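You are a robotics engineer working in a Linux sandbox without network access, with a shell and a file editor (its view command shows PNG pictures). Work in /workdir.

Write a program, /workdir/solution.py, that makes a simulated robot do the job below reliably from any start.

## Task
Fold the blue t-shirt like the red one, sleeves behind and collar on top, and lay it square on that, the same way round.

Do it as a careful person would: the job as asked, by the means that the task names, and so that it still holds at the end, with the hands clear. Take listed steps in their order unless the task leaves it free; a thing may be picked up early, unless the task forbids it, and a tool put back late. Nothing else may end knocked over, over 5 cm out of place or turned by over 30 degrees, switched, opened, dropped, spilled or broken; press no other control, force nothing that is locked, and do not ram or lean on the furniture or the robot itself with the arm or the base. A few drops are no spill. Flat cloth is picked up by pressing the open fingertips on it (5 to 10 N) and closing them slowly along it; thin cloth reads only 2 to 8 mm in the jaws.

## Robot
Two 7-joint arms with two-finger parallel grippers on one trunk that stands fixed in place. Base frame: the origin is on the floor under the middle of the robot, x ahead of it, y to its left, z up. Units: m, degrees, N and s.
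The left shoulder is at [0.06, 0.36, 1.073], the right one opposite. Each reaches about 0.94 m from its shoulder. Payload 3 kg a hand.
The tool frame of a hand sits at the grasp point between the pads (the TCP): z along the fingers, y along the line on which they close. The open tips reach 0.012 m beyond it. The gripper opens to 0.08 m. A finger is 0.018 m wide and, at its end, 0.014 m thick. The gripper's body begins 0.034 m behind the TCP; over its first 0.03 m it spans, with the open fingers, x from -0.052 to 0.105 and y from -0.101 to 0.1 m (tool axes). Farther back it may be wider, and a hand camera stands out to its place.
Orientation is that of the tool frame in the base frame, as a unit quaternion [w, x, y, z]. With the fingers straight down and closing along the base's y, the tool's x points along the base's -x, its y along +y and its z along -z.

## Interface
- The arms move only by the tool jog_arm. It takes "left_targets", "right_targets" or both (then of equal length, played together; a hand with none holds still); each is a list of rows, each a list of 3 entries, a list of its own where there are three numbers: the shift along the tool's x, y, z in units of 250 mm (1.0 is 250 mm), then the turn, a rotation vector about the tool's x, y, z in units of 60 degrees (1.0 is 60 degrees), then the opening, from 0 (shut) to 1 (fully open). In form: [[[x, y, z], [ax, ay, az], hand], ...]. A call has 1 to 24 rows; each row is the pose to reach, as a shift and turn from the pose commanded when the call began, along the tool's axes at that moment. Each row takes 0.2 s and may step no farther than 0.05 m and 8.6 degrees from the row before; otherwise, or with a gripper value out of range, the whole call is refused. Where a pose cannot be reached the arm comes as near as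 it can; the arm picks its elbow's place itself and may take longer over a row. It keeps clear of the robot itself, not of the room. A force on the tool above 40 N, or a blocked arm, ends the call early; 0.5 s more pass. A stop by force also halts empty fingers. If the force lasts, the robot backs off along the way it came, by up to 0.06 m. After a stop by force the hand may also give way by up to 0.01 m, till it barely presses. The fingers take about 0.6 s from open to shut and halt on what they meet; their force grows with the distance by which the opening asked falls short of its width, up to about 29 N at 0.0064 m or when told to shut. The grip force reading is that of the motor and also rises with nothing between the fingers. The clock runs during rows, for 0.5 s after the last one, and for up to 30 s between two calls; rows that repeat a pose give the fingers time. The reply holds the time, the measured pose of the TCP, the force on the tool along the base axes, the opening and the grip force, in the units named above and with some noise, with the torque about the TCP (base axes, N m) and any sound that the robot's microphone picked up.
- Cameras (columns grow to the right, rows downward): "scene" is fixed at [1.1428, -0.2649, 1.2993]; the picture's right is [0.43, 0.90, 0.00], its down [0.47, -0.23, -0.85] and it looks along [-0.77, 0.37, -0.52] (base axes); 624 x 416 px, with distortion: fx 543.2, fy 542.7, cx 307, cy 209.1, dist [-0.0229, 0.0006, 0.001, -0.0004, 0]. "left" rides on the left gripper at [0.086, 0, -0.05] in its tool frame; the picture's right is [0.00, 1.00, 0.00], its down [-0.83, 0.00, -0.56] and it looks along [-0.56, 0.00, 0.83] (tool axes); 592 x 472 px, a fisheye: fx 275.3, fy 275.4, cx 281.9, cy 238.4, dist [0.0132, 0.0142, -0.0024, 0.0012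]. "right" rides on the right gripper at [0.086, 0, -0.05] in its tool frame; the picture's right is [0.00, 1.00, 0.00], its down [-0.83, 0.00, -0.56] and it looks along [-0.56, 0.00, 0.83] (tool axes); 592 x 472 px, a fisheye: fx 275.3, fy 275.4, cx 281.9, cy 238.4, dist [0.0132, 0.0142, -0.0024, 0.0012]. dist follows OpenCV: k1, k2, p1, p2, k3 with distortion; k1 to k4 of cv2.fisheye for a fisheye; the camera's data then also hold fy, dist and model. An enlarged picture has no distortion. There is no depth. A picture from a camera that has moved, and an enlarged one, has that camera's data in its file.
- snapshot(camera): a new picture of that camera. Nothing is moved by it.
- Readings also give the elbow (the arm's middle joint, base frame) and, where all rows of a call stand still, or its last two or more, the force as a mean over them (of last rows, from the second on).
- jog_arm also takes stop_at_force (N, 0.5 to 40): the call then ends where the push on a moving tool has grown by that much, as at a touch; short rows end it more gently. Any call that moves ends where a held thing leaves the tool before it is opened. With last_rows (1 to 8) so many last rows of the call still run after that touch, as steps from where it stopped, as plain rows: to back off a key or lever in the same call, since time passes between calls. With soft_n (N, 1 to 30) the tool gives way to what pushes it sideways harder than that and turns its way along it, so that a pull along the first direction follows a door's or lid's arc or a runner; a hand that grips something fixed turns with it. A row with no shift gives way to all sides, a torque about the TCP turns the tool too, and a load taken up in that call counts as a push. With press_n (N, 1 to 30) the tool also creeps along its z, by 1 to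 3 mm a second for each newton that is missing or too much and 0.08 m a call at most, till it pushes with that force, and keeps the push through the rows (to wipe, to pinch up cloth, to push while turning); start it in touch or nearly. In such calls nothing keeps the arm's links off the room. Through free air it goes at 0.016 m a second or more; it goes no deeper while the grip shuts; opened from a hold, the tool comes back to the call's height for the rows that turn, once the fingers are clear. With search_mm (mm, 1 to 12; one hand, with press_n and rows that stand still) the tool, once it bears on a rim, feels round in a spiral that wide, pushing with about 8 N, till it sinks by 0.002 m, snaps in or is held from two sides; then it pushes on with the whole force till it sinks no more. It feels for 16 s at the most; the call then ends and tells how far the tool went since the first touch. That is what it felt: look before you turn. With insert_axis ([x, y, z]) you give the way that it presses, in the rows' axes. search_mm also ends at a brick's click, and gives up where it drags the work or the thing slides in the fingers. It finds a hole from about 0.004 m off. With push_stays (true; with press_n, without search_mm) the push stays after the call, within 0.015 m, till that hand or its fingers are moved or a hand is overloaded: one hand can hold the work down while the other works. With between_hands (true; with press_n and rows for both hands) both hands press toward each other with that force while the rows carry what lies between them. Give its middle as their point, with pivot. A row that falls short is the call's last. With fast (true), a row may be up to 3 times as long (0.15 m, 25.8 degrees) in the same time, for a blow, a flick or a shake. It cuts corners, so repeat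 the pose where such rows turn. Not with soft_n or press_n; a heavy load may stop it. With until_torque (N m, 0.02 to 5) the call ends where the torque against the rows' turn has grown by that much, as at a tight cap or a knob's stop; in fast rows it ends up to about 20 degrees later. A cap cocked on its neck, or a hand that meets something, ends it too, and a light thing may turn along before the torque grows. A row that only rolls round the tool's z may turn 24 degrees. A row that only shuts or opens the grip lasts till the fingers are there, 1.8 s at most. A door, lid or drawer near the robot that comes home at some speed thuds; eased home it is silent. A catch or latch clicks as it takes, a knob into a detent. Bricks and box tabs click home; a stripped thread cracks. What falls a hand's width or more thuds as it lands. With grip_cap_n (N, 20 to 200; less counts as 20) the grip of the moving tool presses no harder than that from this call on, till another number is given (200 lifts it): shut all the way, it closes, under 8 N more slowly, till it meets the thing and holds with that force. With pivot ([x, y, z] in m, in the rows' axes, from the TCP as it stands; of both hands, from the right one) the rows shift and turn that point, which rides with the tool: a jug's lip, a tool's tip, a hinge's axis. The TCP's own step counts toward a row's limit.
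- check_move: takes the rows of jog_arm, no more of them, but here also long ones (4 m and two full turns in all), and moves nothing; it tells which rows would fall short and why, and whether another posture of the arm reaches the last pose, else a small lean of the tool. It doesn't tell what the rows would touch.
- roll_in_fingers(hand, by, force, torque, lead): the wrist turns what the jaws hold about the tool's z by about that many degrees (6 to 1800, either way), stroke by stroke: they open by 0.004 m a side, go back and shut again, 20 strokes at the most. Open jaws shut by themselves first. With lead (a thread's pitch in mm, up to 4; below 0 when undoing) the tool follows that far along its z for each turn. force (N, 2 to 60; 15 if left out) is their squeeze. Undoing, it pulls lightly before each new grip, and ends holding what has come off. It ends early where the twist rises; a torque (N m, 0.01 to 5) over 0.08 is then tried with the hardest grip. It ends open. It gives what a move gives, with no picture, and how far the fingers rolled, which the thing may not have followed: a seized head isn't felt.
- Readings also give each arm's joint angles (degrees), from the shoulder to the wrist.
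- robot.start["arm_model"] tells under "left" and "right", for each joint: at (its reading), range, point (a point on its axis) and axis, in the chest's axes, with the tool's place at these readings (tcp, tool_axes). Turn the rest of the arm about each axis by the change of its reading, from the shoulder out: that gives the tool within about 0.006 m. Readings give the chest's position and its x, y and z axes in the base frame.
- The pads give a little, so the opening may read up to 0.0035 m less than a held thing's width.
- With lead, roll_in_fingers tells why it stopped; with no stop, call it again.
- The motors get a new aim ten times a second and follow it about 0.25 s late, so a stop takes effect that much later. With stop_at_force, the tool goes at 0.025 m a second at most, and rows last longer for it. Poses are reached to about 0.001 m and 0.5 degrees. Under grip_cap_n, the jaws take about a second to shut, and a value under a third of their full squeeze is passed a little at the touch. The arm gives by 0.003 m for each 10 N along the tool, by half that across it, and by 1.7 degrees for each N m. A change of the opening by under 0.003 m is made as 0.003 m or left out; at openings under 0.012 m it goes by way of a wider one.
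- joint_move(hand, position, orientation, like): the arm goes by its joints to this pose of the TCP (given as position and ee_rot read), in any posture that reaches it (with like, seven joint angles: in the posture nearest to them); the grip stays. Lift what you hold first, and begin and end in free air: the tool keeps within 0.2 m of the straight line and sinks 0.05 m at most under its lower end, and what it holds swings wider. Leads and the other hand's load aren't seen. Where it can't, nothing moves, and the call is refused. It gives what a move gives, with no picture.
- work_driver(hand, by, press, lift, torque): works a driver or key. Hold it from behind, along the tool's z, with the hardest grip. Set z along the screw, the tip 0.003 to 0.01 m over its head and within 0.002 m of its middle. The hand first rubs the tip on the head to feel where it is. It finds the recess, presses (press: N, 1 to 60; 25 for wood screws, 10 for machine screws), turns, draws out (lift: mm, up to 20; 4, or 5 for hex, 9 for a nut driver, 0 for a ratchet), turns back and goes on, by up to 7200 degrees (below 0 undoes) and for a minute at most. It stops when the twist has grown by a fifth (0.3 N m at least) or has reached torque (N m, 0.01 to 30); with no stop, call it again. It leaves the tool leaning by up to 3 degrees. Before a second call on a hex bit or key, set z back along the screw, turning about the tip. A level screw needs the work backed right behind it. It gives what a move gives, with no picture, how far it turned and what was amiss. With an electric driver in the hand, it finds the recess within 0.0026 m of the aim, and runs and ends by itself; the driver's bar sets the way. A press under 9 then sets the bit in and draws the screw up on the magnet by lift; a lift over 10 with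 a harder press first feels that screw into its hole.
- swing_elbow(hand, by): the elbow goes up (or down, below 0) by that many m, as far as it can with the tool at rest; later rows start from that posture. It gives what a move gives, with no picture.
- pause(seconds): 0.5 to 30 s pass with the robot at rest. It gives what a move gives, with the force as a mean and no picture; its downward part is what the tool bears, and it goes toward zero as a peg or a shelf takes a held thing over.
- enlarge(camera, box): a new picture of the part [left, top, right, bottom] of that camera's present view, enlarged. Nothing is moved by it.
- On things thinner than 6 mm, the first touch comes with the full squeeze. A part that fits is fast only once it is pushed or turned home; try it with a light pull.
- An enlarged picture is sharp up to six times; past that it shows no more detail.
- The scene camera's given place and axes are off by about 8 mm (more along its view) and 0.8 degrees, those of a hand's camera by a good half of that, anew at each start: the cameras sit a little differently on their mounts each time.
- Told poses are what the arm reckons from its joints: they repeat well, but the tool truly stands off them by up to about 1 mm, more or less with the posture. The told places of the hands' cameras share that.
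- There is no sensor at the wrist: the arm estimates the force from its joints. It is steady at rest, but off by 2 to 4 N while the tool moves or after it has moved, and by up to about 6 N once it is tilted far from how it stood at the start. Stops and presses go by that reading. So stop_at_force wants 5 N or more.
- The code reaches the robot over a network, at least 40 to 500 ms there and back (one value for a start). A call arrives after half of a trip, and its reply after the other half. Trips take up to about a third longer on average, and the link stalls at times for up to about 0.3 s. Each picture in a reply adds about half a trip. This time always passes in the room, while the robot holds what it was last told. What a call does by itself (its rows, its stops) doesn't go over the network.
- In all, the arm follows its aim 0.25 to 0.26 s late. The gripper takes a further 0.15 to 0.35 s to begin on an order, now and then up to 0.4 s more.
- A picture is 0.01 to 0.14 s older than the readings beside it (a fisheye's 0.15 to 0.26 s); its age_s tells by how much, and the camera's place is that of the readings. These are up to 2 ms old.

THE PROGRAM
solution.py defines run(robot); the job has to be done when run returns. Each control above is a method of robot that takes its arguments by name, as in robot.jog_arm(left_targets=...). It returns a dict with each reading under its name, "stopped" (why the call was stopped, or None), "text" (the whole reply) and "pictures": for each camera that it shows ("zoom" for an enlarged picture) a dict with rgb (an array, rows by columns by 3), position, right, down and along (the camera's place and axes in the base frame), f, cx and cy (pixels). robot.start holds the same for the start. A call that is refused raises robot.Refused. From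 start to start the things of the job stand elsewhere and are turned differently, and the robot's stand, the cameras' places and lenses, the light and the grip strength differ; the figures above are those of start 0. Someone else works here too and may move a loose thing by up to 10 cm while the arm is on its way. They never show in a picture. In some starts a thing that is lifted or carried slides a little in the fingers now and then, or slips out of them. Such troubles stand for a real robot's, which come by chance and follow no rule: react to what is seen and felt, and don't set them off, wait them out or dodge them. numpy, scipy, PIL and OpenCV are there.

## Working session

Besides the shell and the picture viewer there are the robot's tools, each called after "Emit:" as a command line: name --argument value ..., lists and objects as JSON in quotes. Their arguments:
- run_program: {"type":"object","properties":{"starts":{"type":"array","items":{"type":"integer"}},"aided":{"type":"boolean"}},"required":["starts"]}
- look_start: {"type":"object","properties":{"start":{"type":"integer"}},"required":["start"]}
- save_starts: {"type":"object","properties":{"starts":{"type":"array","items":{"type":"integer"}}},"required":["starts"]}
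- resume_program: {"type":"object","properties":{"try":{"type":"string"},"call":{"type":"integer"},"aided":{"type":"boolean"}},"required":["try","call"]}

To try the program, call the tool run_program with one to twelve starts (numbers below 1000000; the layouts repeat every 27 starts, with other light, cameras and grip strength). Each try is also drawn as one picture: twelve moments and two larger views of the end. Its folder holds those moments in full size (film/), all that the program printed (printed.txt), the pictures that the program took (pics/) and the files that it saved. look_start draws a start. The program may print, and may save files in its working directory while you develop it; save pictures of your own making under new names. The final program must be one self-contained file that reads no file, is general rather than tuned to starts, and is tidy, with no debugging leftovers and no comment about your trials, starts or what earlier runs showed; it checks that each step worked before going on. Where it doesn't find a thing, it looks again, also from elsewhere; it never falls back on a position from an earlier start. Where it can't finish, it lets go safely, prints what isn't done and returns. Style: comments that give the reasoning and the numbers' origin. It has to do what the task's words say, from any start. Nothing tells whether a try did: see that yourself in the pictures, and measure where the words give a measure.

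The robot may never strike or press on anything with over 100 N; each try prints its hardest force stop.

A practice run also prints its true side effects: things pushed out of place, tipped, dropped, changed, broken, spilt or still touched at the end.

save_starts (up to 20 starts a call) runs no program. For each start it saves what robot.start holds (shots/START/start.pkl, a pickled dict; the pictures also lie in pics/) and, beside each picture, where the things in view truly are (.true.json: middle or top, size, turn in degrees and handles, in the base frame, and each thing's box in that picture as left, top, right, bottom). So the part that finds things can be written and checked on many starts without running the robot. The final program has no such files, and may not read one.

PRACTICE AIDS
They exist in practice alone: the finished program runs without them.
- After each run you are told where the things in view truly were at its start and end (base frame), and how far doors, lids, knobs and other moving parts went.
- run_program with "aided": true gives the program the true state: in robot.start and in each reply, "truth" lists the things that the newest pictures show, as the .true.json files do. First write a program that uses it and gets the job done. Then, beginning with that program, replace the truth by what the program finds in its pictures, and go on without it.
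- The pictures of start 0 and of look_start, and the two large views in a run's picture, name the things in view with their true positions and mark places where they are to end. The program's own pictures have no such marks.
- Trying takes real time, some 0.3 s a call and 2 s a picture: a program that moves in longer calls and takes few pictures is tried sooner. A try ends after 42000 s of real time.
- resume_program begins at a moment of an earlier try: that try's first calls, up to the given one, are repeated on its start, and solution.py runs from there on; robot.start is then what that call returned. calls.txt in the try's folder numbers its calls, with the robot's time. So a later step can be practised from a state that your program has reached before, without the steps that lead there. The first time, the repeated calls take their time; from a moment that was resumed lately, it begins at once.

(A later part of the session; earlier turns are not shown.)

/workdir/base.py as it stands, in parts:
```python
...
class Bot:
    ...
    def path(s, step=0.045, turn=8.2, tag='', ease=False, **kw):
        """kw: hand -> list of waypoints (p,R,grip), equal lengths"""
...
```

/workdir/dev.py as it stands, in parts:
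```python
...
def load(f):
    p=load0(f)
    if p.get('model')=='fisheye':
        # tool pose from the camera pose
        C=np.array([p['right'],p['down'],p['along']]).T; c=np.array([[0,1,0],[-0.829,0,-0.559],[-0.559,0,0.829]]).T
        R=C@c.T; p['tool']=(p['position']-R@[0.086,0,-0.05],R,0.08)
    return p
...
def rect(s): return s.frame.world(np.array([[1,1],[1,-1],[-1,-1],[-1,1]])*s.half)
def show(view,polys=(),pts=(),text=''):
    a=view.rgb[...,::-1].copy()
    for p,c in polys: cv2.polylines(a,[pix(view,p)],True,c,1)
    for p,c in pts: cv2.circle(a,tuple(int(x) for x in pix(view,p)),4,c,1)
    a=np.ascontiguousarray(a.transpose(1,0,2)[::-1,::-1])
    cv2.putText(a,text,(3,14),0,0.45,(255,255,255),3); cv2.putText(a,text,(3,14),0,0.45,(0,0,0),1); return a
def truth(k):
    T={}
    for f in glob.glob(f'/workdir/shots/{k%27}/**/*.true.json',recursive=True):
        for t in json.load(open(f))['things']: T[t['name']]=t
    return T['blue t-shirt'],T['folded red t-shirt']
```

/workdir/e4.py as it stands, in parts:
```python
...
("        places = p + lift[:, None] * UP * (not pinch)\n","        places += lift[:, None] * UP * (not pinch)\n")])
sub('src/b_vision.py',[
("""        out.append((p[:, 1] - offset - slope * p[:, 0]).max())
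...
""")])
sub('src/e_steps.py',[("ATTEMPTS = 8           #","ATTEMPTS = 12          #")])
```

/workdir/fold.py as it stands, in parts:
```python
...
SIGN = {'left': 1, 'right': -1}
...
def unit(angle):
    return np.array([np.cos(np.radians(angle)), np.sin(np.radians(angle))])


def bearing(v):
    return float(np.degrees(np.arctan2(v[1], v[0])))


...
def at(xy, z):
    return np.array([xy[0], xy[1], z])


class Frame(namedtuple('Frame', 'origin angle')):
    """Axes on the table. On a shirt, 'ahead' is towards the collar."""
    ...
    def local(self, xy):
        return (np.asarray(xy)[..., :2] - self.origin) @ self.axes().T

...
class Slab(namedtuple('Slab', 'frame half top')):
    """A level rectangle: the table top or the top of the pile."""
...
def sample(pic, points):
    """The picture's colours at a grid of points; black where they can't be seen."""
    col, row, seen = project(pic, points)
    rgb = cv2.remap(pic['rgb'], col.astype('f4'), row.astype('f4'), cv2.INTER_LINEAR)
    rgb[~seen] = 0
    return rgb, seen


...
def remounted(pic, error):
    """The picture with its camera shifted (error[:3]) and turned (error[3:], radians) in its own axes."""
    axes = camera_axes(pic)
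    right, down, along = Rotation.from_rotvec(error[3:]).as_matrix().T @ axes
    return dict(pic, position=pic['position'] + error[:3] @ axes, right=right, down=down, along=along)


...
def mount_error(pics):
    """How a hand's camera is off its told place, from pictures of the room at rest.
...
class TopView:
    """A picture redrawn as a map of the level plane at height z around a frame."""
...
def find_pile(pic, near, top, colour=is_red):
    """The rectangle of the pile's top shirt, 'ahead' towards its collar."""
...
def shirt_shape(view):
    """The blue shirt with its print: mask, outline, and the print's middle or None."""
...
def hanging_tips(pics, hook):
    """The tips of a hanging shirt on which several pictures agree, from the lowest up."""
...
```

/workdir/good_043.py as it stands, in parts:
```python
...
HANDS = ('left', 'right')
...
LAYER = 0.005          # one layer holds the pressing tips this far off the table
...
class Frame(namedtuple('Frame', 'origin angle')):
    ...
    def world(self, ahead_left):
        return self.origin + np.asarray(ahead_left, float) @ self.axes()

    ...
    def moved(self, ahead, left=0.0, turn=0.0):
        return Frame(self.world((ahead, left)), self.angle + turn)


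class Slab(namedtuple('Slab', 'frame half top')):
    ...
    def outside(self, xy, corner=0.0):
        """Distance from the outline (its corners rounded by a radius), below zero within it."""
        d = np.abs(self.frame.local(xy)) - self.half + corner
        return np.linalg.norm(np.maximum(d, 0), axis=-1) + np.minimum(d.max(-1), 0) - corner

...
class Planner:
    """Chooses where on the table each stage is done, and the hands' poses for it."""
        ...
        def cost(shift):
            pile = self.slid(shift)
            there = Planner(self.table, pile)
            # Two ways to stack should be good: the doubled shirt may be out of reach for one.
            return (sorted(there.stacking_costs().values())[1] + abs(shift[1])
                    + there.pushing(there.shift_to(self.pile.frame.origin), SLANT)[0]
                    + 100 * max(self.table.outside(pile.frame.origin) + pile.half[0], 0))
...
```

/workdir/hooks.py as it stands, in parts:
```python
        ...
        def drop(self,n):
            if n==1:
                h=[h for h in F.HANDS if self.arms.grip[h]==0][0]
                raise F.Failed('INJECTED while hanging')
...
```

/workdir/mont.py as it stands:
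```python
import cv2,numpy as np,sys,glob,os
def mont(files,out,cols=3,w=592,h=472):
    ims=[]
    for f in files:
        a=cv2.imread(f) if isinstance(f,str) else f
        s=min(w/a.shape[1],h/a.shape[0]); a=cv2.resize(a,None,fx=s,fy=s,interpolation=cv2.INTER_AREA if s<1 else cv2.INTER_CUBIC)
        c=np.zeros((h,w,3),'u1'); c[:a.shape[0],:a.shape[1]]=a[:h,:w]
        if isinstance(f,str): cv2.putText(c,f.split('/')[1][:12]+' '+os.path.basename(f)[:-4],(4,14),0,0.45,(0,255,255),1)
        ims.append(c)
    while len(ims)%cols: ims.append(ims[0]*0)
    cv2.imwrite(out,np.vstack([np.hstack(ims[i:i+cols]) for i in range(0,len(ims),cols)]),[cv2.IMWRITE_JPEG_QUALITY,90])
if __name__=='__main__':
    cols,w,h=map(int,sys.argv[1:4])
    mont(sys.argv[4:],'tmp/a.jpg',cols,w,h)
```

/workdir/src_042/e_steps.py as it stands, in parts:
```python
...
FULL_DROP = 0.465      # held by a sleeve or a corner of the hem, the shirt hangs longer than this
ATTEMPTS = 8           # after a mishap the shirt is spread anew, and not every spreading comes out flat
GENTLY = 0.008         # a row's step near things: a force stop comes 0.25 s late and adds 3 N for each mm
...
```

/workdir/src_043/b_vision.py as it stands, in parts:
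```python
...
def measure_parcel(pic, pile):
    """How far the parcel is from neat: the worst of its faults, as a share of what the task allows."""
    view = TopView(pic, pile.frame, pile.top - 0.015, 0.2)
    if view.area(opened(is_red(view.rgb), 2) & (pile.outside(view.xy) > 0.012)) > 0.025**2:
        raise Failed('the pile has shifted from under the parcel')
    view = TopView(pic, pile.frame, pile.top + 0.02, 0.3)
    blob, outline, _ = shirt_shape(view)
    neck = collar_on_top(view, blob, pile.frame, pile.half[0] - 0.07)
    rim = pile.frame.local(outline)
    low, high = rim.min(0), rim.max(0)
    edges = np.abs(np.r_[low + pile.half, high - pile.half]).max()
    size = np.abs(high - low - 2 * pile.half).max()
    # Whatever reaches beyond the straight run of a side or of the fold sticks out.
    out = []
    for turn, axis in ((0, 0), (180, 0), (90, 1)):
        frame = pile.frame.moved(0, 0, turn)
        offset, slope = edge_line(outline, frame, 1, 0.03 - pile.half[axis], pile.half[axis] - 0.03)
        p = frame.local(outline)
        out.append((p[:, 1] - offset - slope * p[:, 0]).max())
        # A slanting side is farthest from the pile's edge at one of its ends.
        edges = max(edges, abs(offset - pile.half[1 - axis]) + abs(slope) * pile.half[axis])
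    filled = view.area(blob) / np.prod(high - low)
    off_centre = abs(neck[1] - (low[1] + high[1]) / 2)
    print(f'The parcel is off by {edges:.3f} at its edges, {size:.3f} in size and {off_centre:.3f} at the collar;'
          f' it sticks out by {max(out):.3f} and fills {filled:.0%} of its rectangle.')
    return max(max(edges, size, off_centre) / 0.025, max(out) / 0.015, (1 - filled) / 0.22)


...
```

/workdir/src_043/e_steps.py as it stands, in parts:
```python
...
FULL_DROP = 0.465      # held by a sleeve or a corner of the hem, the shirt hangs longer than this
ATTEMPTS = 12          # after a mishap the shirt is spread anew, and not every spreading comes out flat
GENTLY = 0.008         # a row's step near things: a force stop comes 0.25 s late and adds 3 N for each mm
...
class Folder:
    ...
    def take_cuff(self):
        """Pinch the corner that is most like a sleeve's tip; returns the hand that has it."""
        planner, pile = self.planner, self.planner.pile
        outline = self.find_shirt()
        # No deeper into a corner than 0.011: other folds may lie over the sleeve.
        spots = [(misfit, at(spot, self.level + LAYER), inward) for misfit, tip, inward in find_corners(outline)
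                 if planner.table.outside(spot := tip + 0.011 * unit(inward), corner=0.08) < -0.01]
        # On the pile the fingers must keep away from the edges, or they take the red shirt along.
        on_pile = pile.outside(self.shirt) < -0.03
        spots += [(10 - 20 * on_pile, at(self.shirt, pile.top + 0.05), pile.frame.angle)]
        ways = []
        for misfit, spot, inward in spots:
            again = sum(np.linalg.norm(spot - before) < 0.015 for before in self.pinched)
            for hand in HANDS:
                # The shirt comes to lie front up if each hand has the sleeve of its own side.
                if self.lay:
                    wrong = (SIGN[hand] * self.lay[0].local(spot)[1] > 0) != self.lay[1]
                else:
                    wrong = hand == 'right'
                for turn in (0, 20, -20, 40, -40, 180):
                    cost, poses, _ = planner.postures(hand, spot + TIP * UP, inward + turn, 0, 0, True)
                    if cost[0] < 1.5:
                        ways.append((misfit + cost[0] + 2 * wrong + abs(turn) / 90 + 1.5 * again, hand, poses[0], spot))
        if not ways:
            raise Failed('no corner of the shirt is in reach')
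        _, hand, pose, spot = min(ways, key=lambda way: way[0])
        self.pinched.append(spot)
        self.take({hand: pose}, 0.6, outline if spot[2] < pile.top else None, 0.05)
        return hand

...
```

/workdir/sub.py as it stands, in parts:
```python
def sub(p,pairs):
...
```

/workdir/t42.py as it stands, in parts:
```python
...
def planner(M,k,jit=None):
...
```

View /workdir/tmp/a.jpg

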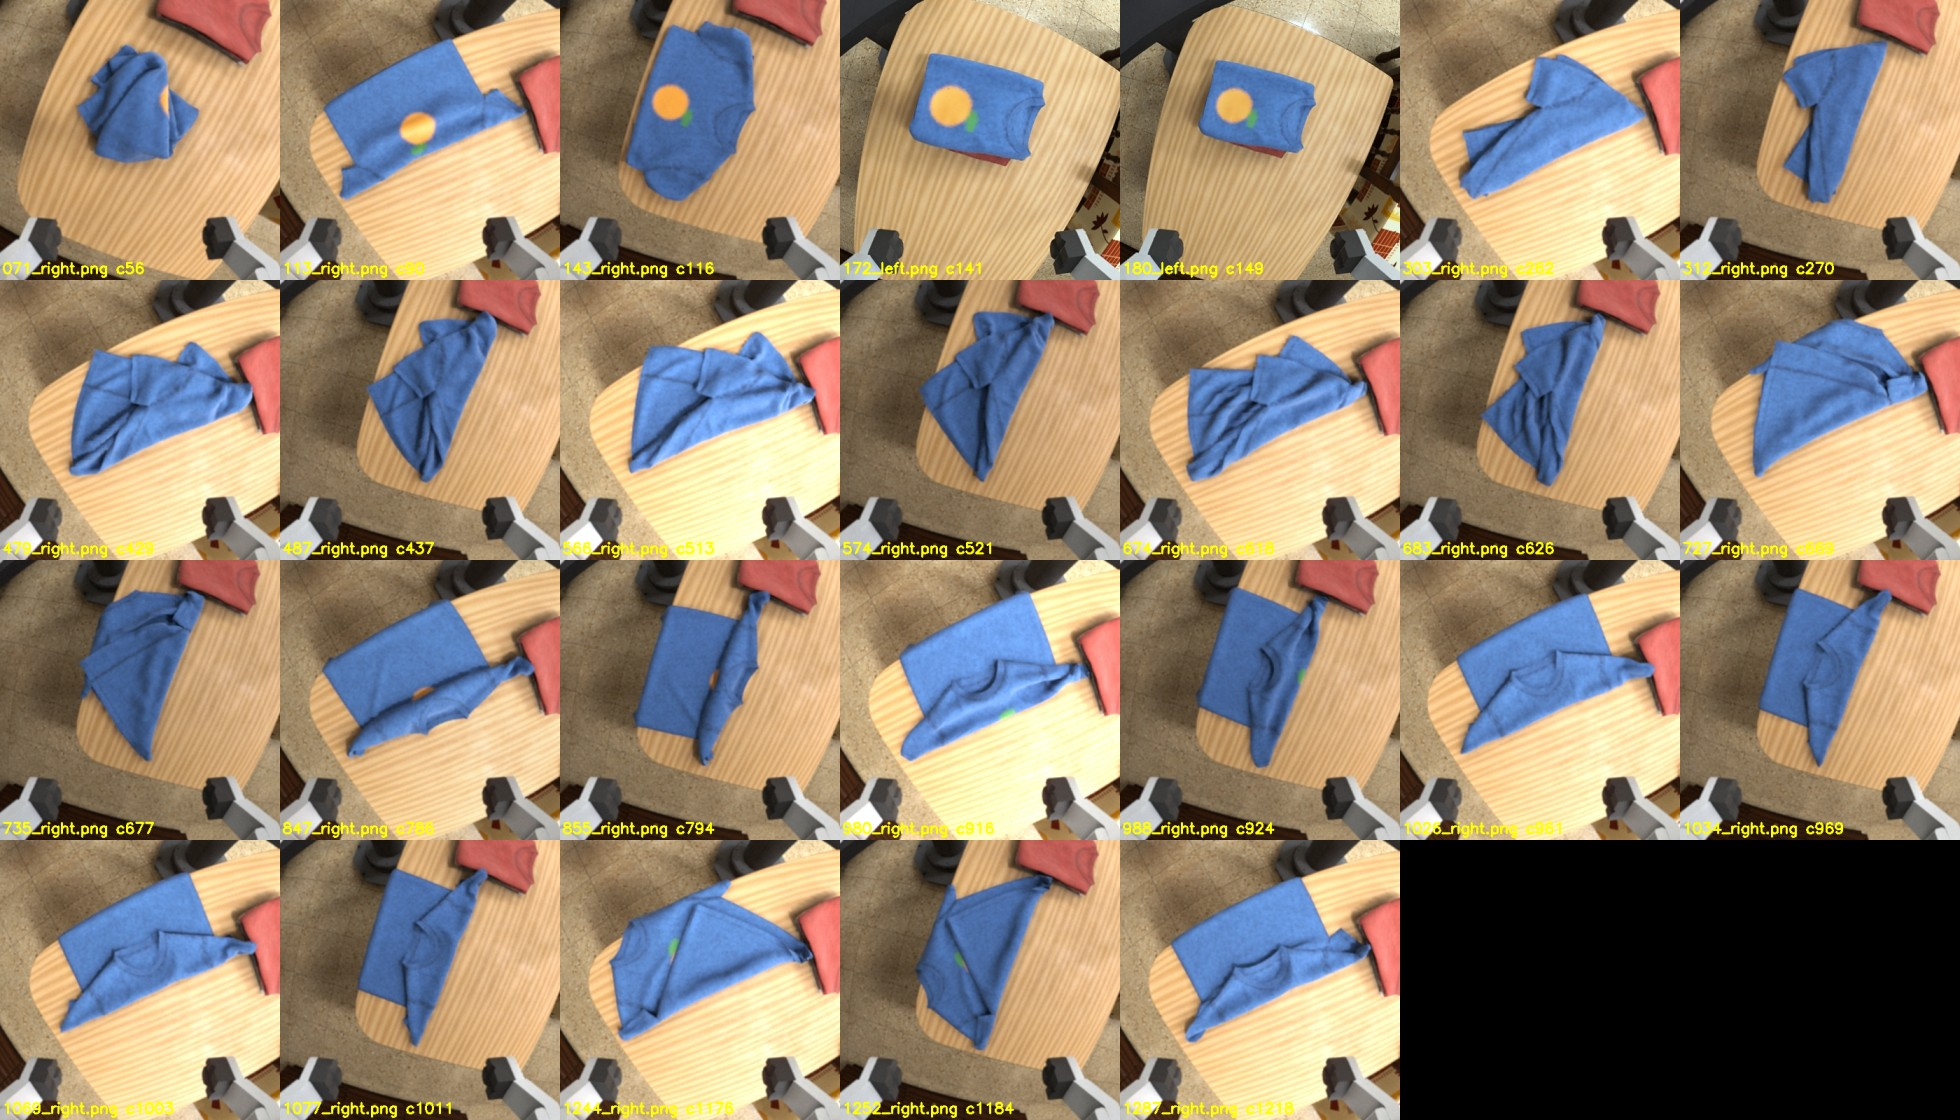

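```bash
cd /workdir && cat > un.py <<'EOF'
"""helpers for unaided runs"""
from dev import *
class Run:
    def __init__(s,d):
        s.d=d; s.C=C=[l.split() for l in open(d+'/calls.txt')]
        pics=sorted(glob.glob(d+'/pics/*.png'),key=lambda f:(int(os.path.basename(f).split('_')[0]),f)); snaps=[i for i,c in enumerate(C) if c[3]=='snapshot']; off=len(pics)-len(snaps)
        s.pic={i:pics[n+off] for n,i in enumerate(snaps)}; k=lambda i:C[i][3] if i<len(C) else ''; s.k=k
        cal=[s.pic[i+j] for i in snaps if k(i-1)=='pause' and k(i+1)=='snapshot' for j in(0,1)][:10]
        s.looks=[s.pic[i] for i in snaps if k(i-1)=='pause' and k(i+1)!='snapshot']
        f=d+'/mounts.pkl'
        if not os.path.exists(f): pickle.dump({h:F.mount_error([load(f) for f in cal if h in os.path.basename(f)]) for h in F.HANDS},open(f,'wb'))
        s.M=pickle.load(open(f,'rb'))
    def L(s,f):
        if '/' not in f: f=s.d+'/pics/'+f
        return F.remounted(load(f),s.M['left' if 'left' in os.path.basename(f) else 'right'])
    def sides(s):
        out=[]
        for i,f in s.pic.items():
            j=json.load(open(f[:-4]+'.json'))
            if j.get('model')=='fisheye' and j['along'][2]>0.3: out.append((i,f))
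        return [out[n:n+4] for n in range(0,len(out),4)]
EOF
cat > t58.py <<'EOF'
from un import *
import sys
np.set_printoptions(suppress=True,precision=3,linewidth=200)
R=Run(sys.argv[1]); looks=[i for i,f in R.pic.items() if f in R.looks]; last=0; ims=[]
for g in R.sides():
    if any(last<i<g[0][0] for i in looks): print('--- new spread')
    last=g[0][0]; taker='left' if 'left' in os.path.basename(g[0][1]) else 'right'; hook=np.array([0.49,-0.1*F.SIGN[taker],0.7305+0.69])
    pics=[R.L(f) for _,f in g]; tips=F.hanging_tips(pics,hook); reach=[np.linalg.norm(t-hook) for t in tips]
    ok=len(tips)>1 and reach[1]>0.46 and reach[0]-reach[1]<0.034
    print(os.path.basename(g[0][1])[:-4],np.round(np.array(reach)*1000).astype(int),'SLEEVE' if ok else '',end=' | ')
    p=pics[0]; across=F.at(F.unit(F.bearing(hook-p['position'])+90),0); lat,drop=np.arange(0.16,-0.16,-0.002),np.arange(-0.02,0.56,0.002)
    a=F.sample(p,hook+lat[None,:,None]*across-drop[:,None,None]*F.UP)[0][...,::-1]; a=np.ascontiguousarray((255*(a/255.)**0.7).astype('u1'))
    cv2.putText(a,os.path.basename(g[0][1])[:-4].replace('eft','').replace('ight','')+(' S' if ok else ''),(2,14),0,0.5,(0,0,255),2); cv2.putText(a,' '.join(str(int(1000*r)) for r in reach),(2,284),0,0.45,(0,0,255),1); ims.append(a)
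for n in range(0,len(ims),48): mont.mont(ims[n:n+48],f'tmp/h{n//48}.jpg',12,160,290)
print(len(ims))
EOF
python3 t58.py runs/044_start863; cat > t59.py <<'EOF'
from un import *
R=Run('runs/044_start863'); red=truth(863)[1]; pile=F.Slab(F.Frame(np.array(red['centre'][:2]),red['yaw']+90),np.array([0.229,0.189])/2,0.7665)
print(F.find_pile(R.L(R.looks[4]),pile.frame.origin,0.7665),pile)
v=F.TopView(R.L('172_left.png'),pile.frame,pile.top+0.02,0.2); r=pile.frame.local(F.shirt_shape(v)[1]); print(r.min(0)+pile.half,r.max(0)-pile.half)
w=F.TopView(R.L('143_right.png'),F.Frame(np.array([0.65,-0.15]),45),0.74,0.3)
mont.mont([show(v,[(rect(pile),(0,255,255))]),show(w),cv2.imread(R.d+'/pics/161_left.png'),cv2.imread(R.d+'/pics/162_right.png')],'tmp/a.jpg',4,450,450)
EOF
python3 t59.py
```

```text
--- new spread
086_right [505 487] SLEEVE | --- new spread
197_right [353]  | 211_right [344]  | 225_right [336]  | 244_left [424]  | 262_right [442 253]  | 281_left [435 359 297]  | --- new spread
325_left [458]  | 338_left [460]  | 352_left [460]  | 370_right [478 431]  | 379_right [472]  | 389_right [472]  | 398_right [473]  | 411_right [469]  | 429_left [476]  | 439_left [445]  | 457_right [440]  | --- new spread
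510_left [490 432]  | 519_left [468 431]  | 528_left [477 474 439] SLEEVE | 543_left [474]  | --- new spread
587_left [454]  | 604_right [436 271]  | 622_left [448]  | 640_right [441]  | 653_right [440]  | --- new spread
695_left [500 464]  | 704_left [471 469] SLEEVE | --- new spread
748_right [467]  | 765_left [509 467]  | 774_left [510 469]  | 784_left [512]  | 793_left [513]  | 810_right [497 468] SLEEVE | 825_right [496 465] SLEEVE | --- new spread
868_left [473 434]  | 877_left [476]  | 886_left [471]  | 895_left [472 318]  | 913_right [499 457]  | 922_right [501 454]  | 931_right [500]  | 940_right [500]  | 957_left [495 478] SLEEVE | --- new spread
1003_left [504 478] SLEEVE | --- new spread
1046_left [502 482] SLEEVE | --- new spread
1089_left [444]  | 1106_right [502]  | 1116_right [500]  | 1125_right [487]  | 1134_right [498]  | 1151_left [487 460]  | 1160_left [488 461] SLEEVE | 1169_left [487 460] SLEEVE | 1178_left [486]  | 1196_right [484]  | 1205_right [487]  | 1214_right [494 425]  | 1223_right [490 427]  | --- new spread
1265_left [511 479] SLEEVE | 61
Slab(frame=Frame(origin=array([0.48975594, 0.15313776]), angle=np.float64(50.01256012603088)), half=array([0.1132919 , 0.09126477]), top=0.7665) Slab(frame=Frame(origin=array([0.491, 0.155]), angle=49.0), half=array([0.1145, 0.0945]), top=0.7665)
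[-0.0025  0.0125] [ 0.0065 -0.0015]
```

View /workdir/tmp/a.jpg

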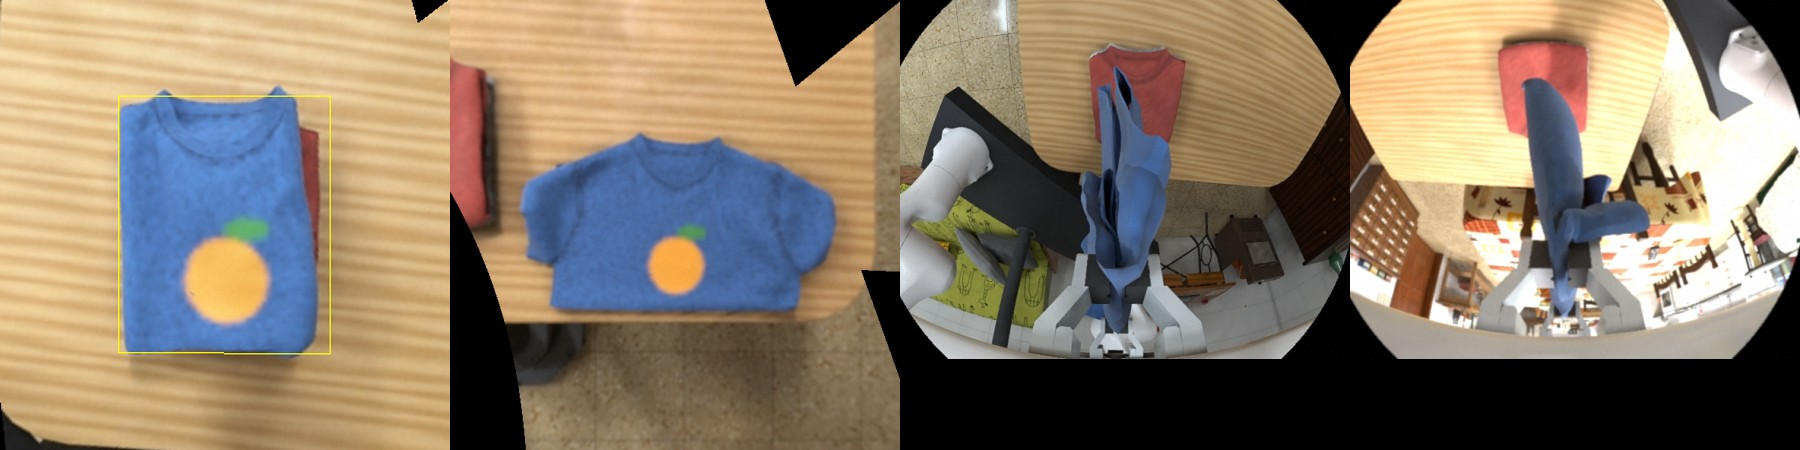

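View /workdir/tmp/h0.jpg

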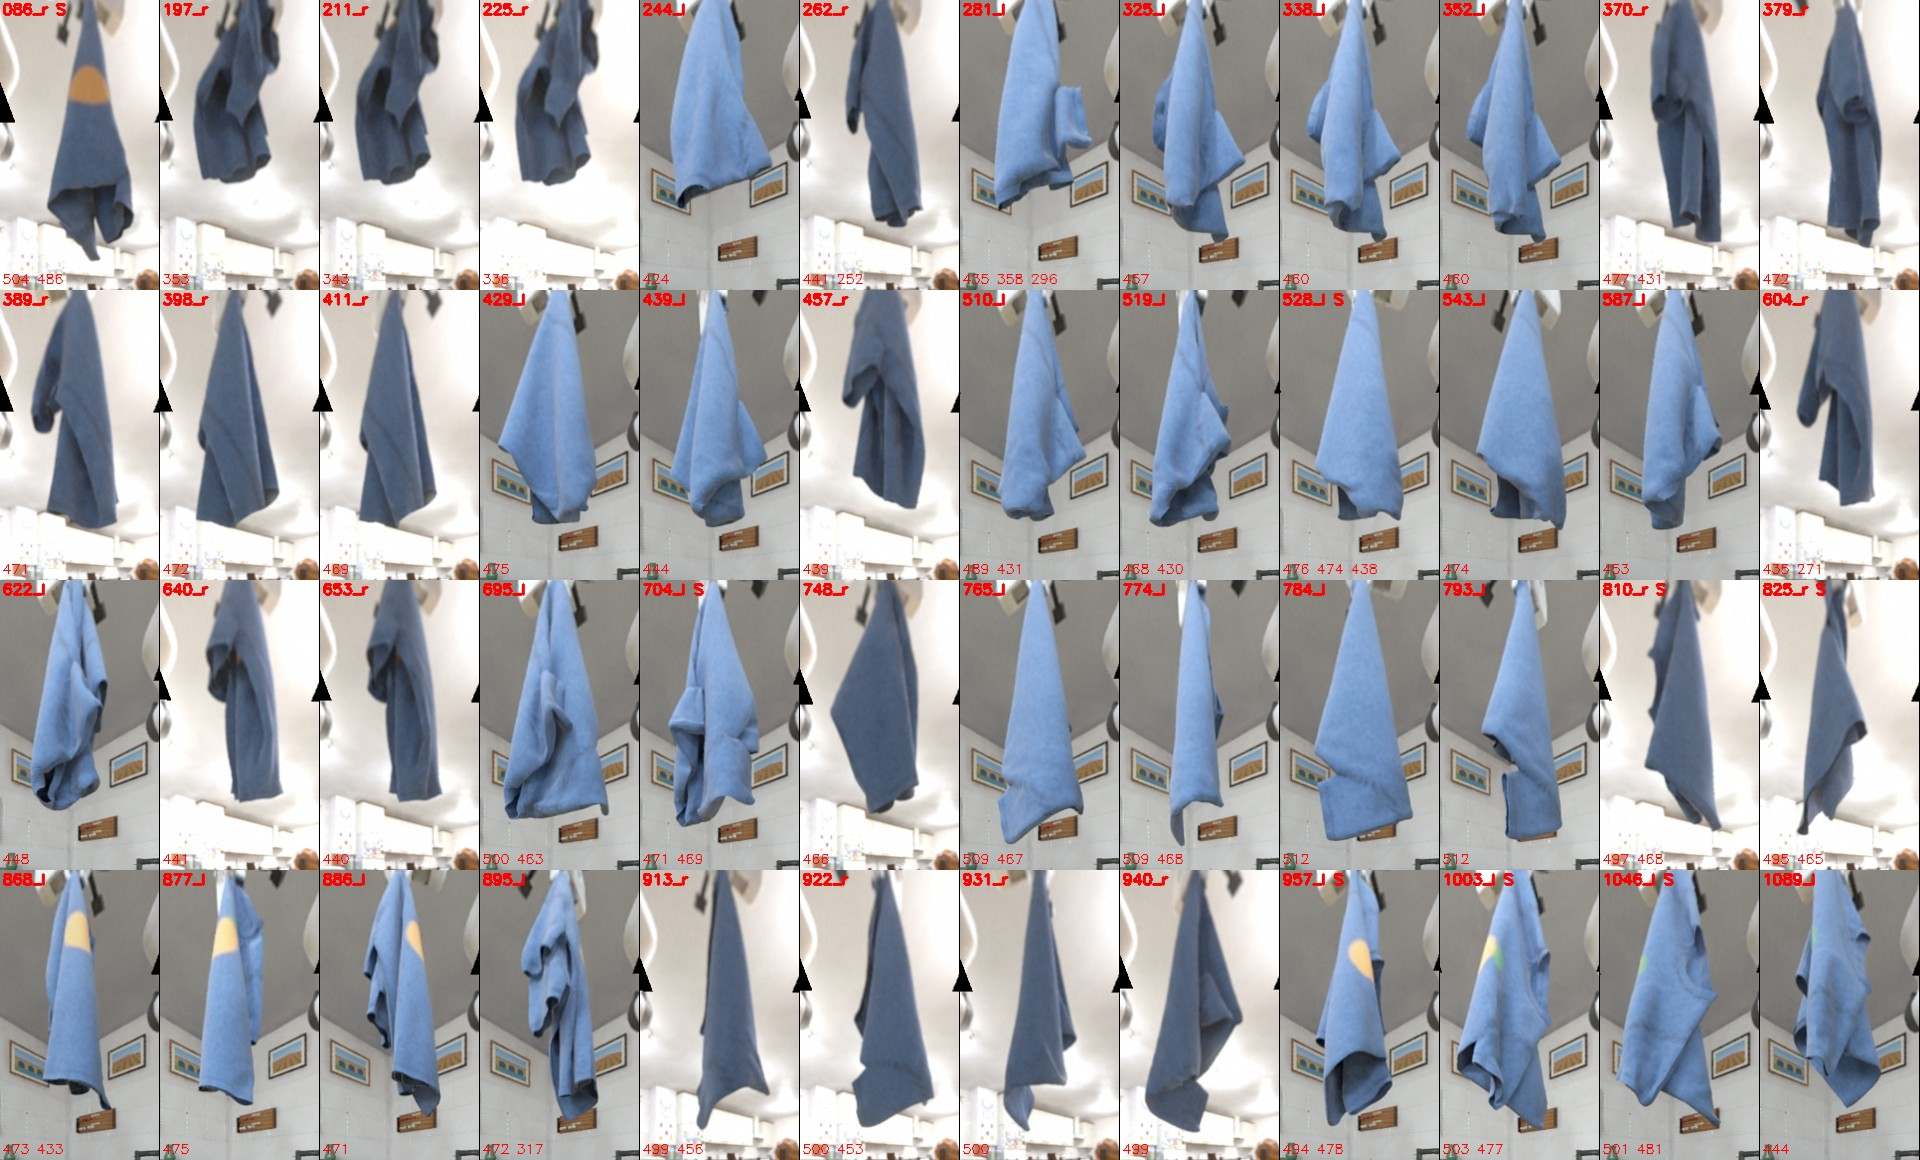

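```bash
cd /workdir && cat hooks.py | head -60; grep -h "^tips" runs/0[23]*/log.txt runs/04*/log.txt | python3 -c "
import sys,numpy as np
R=[]
for l in sys.stdin:
    try: t=eval(l[5:])
    except Exception: continue
    r=[x[1] for x in t]
    if len(r)>1 and r[1]>0.46 and r[0]-r[1]<0.034: R.append(r[:2])
R=np.array(R); print(len(R),R[np.argsort(R[:,0])][:25].tolist())
"; grep -n "^tips" runs/0[34]*/log.txt | grep -E "\], 0\.4[67][0-9]*\), \(\[[^]]*\], 0\.4[67]" | cut -c1-200
cat > e5.py <<'EOF'
from sub import sub
sub('src/b_vision.py',[
("""        # A slanting side is farthest from the pile's edge at one of its ends.
        edges = max(edges, abs(offset - pile.half[1 - axis]) + abs(slope) * pile.half[axis])
""","""        edges = max(edges, abs(offset - pile.half[1 - axis]))
"""),
("    size = np.abs(high - low - 2 * pile.half).max()\n","    size = np.abs(high - low - 2 * pile.half - 0.003).max()    # from above, the pile's rounded rim hides that much\n"),
])
sub('src/e_steps.py',[
(("        # No deeper into a corner than 0.011:","                for turn in (0, 20, -20, 40, -40, 180):"),
'''        # Other folds may lie over the sleeve: go deep into a corner only if its tip can't be had.
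        spots = [(misfit + penalty, at(spot, self.level + LAYER), inward)
                 for misfit, tip, inward in find_corners(outline) for depth, penalty in ((0.011, 0), (0.07, 5))
                 if planner.table.outside(spot := tip + depth * unit(inward), corner=0.08) < -0.01]
        if pile.outside(self.shirt) < -0.03:
            # On the pile, one finger must stay on top, or they take the red shirt along. So they may get
            # the front alone, which pulls the shirt open like a tube, except at the shoulders' seams.
            self.lay = pile.frame, True
            spots = [(0, at(spot, pile.top + 0.05), pile.frame.angle + turn)
                     for spot in pile.frame.world([(pile.half[0] - 0.03, y) for y in (0.06, -0.06)])
                     for turn in (90, -90) if cv2.pointPolygonTest(outline.astype('f4'), spot.tolist(), False) > 0]
        spots += [(20, at(self.shirt, pile.top + 0.05), pile.frame.angle)]
        ways = []
        for misfit, spot, inward in spots:
            again = sum(np.linalg.norm(spot - before) < 0.015 for before in self.pinched)
            for hand in HANDS:
                # The shirt comes to lie front up if each hand has the sleeve of its own side.
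                if self.lay:
                    wrong = 10 * ((SIGN[hand] * self.lay[0].local(spot)[1] > 0) != self.lay[1])
                else:
                    wrong = 2 * (hand == 'right')
'''),
("misfit + cost[0] + 2 * wrong +","misfit + cost[0] + wrong +"),
("ATTEMPTS = 12          #","ATTEMPTS = 8           #"),
])
EOF
python3 e5.py; cat > t60.py <<'EOF'
from un import *
import types,importlib.util
sp=importlib.util.spec_from_file_location('O','good_043.py'); O=importlib.util.module_from_spec(sp); sp.loader.exec_module(O)
ims=[]
for run,st,items in(('044_start863','041_start809',[('180_left',None),('312_right',1),('735_right',1),('855_right',0),('988_right',0),('1034_right',0),('1077_right',0),('1252_right',1)]),('042_start820','041_start793',[('176_left',None),('518_right',0),('735_left',0),('868_left',1)])):
    R=Run('runs/'+run); S=pickle.load(open(f'runs/{st}/state.pkl','rb')); P=S['planner']
    for f,up in items:
        lay=None if up is None else (S['places'][0].moved(-0.1),bool(up)); c=P.pile.frame.origin if up is None else lay[0].origin
        v=F.TopView(R.L(f+'.png'),F.Frame(c,0),0.7355,0.33); o=F.shirt_shape(v)[1]; polys=[]; txt=f
        for M,col in((O,(0,0,255)),(F,(0,255,255))):
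            me=M.Folder.__new__(M.Folder); me.planner=M.Planner(P.table,P.pile); me.level=0.7305; me.lay=lay; me.pinched=[]; me.shirt=o.mean(0); me.find_shirt=lambda:o; got=[]; me.take=lambda s,*a:got.append(s)
            h=me.take_cuff(); q=got[0][h]; txt+=' '+h
            polys.append((F.Frame(q.p[:2],q.yaw).world([(0.009,0.038),(0.009,-0.038),(-0.009,-0.038),(-0.009,0.038)]),col))
        if up is None: v=F.TopView(R.L(f+'.png'),F.Frame(c,0),0.787,0.33)
        ims.append(show(v,polys,text=txt))
mont.mont(ims,'tmp/a.jpg',4,450,450)
EOF
python3 t60.py
```

```text
import numpy as np
def once(F,name,after):
    orig=getattr(F.Folder,name); st={'n':0}
    def g(self,*a,**k):
        r=orig(self,*a,**k); st['n']+=1
        after(self,st['n'])
        return r
    setattr(F.Folder,name,g)
def inject(F,what):
    def fail(self,n):
        if n==1: raise F.Failed('INJECTED '+what)
    if what in('spread','halve','stack'): once(F,what,fail)
    if what in('slip_halve','slip_stack'):
        def slip(self,n):
            if n==(1 if what=='slip_halve' else 2):
                h='left' if what=='slip_halve' else 'right'
                self.arms.stay({h:[0.6]}); self.arms.pause(1); self.arms.stay({h:[0]}); self.check_hold()
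        once(F,'carry_and_lay',slip)
    if what=='drop':
        def drop(self,n):
            if n==1:
                h=[h for h in F.HANDS if self.arms.grip[h]==0][0]
                raise F.Failed('INJECTED while hanging')
        once(F,'hang',drop)
    if what=='wrong':
        def setlay(self,n):
            if n==1: self.lay=(self.lay[0],False); raise F.Failed('INJECTED wrong side')
        once(F,'spread',setlay)
def push_test(F,robot,f):
    a=f.arms; pile=f.planner.pile
    print('pile',pile)
    def red():
        r=robot.snapshot(camera='scene'); print([t for t in r['truth'] if 'blue' not in t['name']])
    red()
    yaw=pile.frame.angle-90
    P=lambda y,z,lean:F.Pose(F.at(pile.frame.world((0,y)),f.level+z),yaw,lean,0,1.0)
    f.travel({'left':P(0.125,0.022,0),'right':f.rest('right')})
    a.picture('left')
    for y in (0.10,0.07):
        a.move([{'left':P(y,0.022,0)}],step=0.01,slack=0.01); print(a.reply['left_force'])
    a.picture('left'); red()
    a.move([{'left':P(0.04,0.022,0)}],step=0.012,slack=0.01); print(a.reply['left_force'])
    a.picture('left'); red()
    a.move([{'left':P(0.06,0.022,0)}],step=0.012,slack=0.01)
    f.part_arms()
def survey_test(F,robot,k):
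    import pickle
    f=F.Folder(robot); a=f.arms; pics=[]
    orig=a.picture
    def pic(c):
        p=orig(c); pics.append((c,p)); return p
    a.picture=pic
    try: f.survey()
    except F.Failed as e: print('survey failed',e); f.part_arms()
    pickle.dump((pics,a.mounts,f.level),open('pics.pkl','wb'))
    return f
def reach_test(F,f):
    a=f.arms; f.part_arms()
    for holder in F.HANDS:
        taker=F.OTHER[holder]
102 [[0.475, 0.471], [0.479, 0.468], [0.48, 0.465], [0.486, 0.466], [0.487, 0.461], [0.488, 0.465], [0.49, 0.464], [0.491, 0.471], [0.491, 0.477], [0.491, 0.466], [0.492, 0.476], [0.493, 0.477], [0.493, 0.475], [0.493, 0.472], [0.493, 0.486], [0.493, 0.487], [0.494, 0.468], [0.494, 0.495], [0.495, 0.474], [0.495, 0.476], [0.495, 0.487], [0.495, 0.479], [0.495, 0.484], [0.495, 0.479], [0.495, 0.475]]
runs/039_start756/log.txt:67:tips [([-0.008, -0.053, -0.506], 0.509), ([-0.014, -0.001, -0.472], 0.472), ([0.051, -0.025, -0.472], 0.475)]
```

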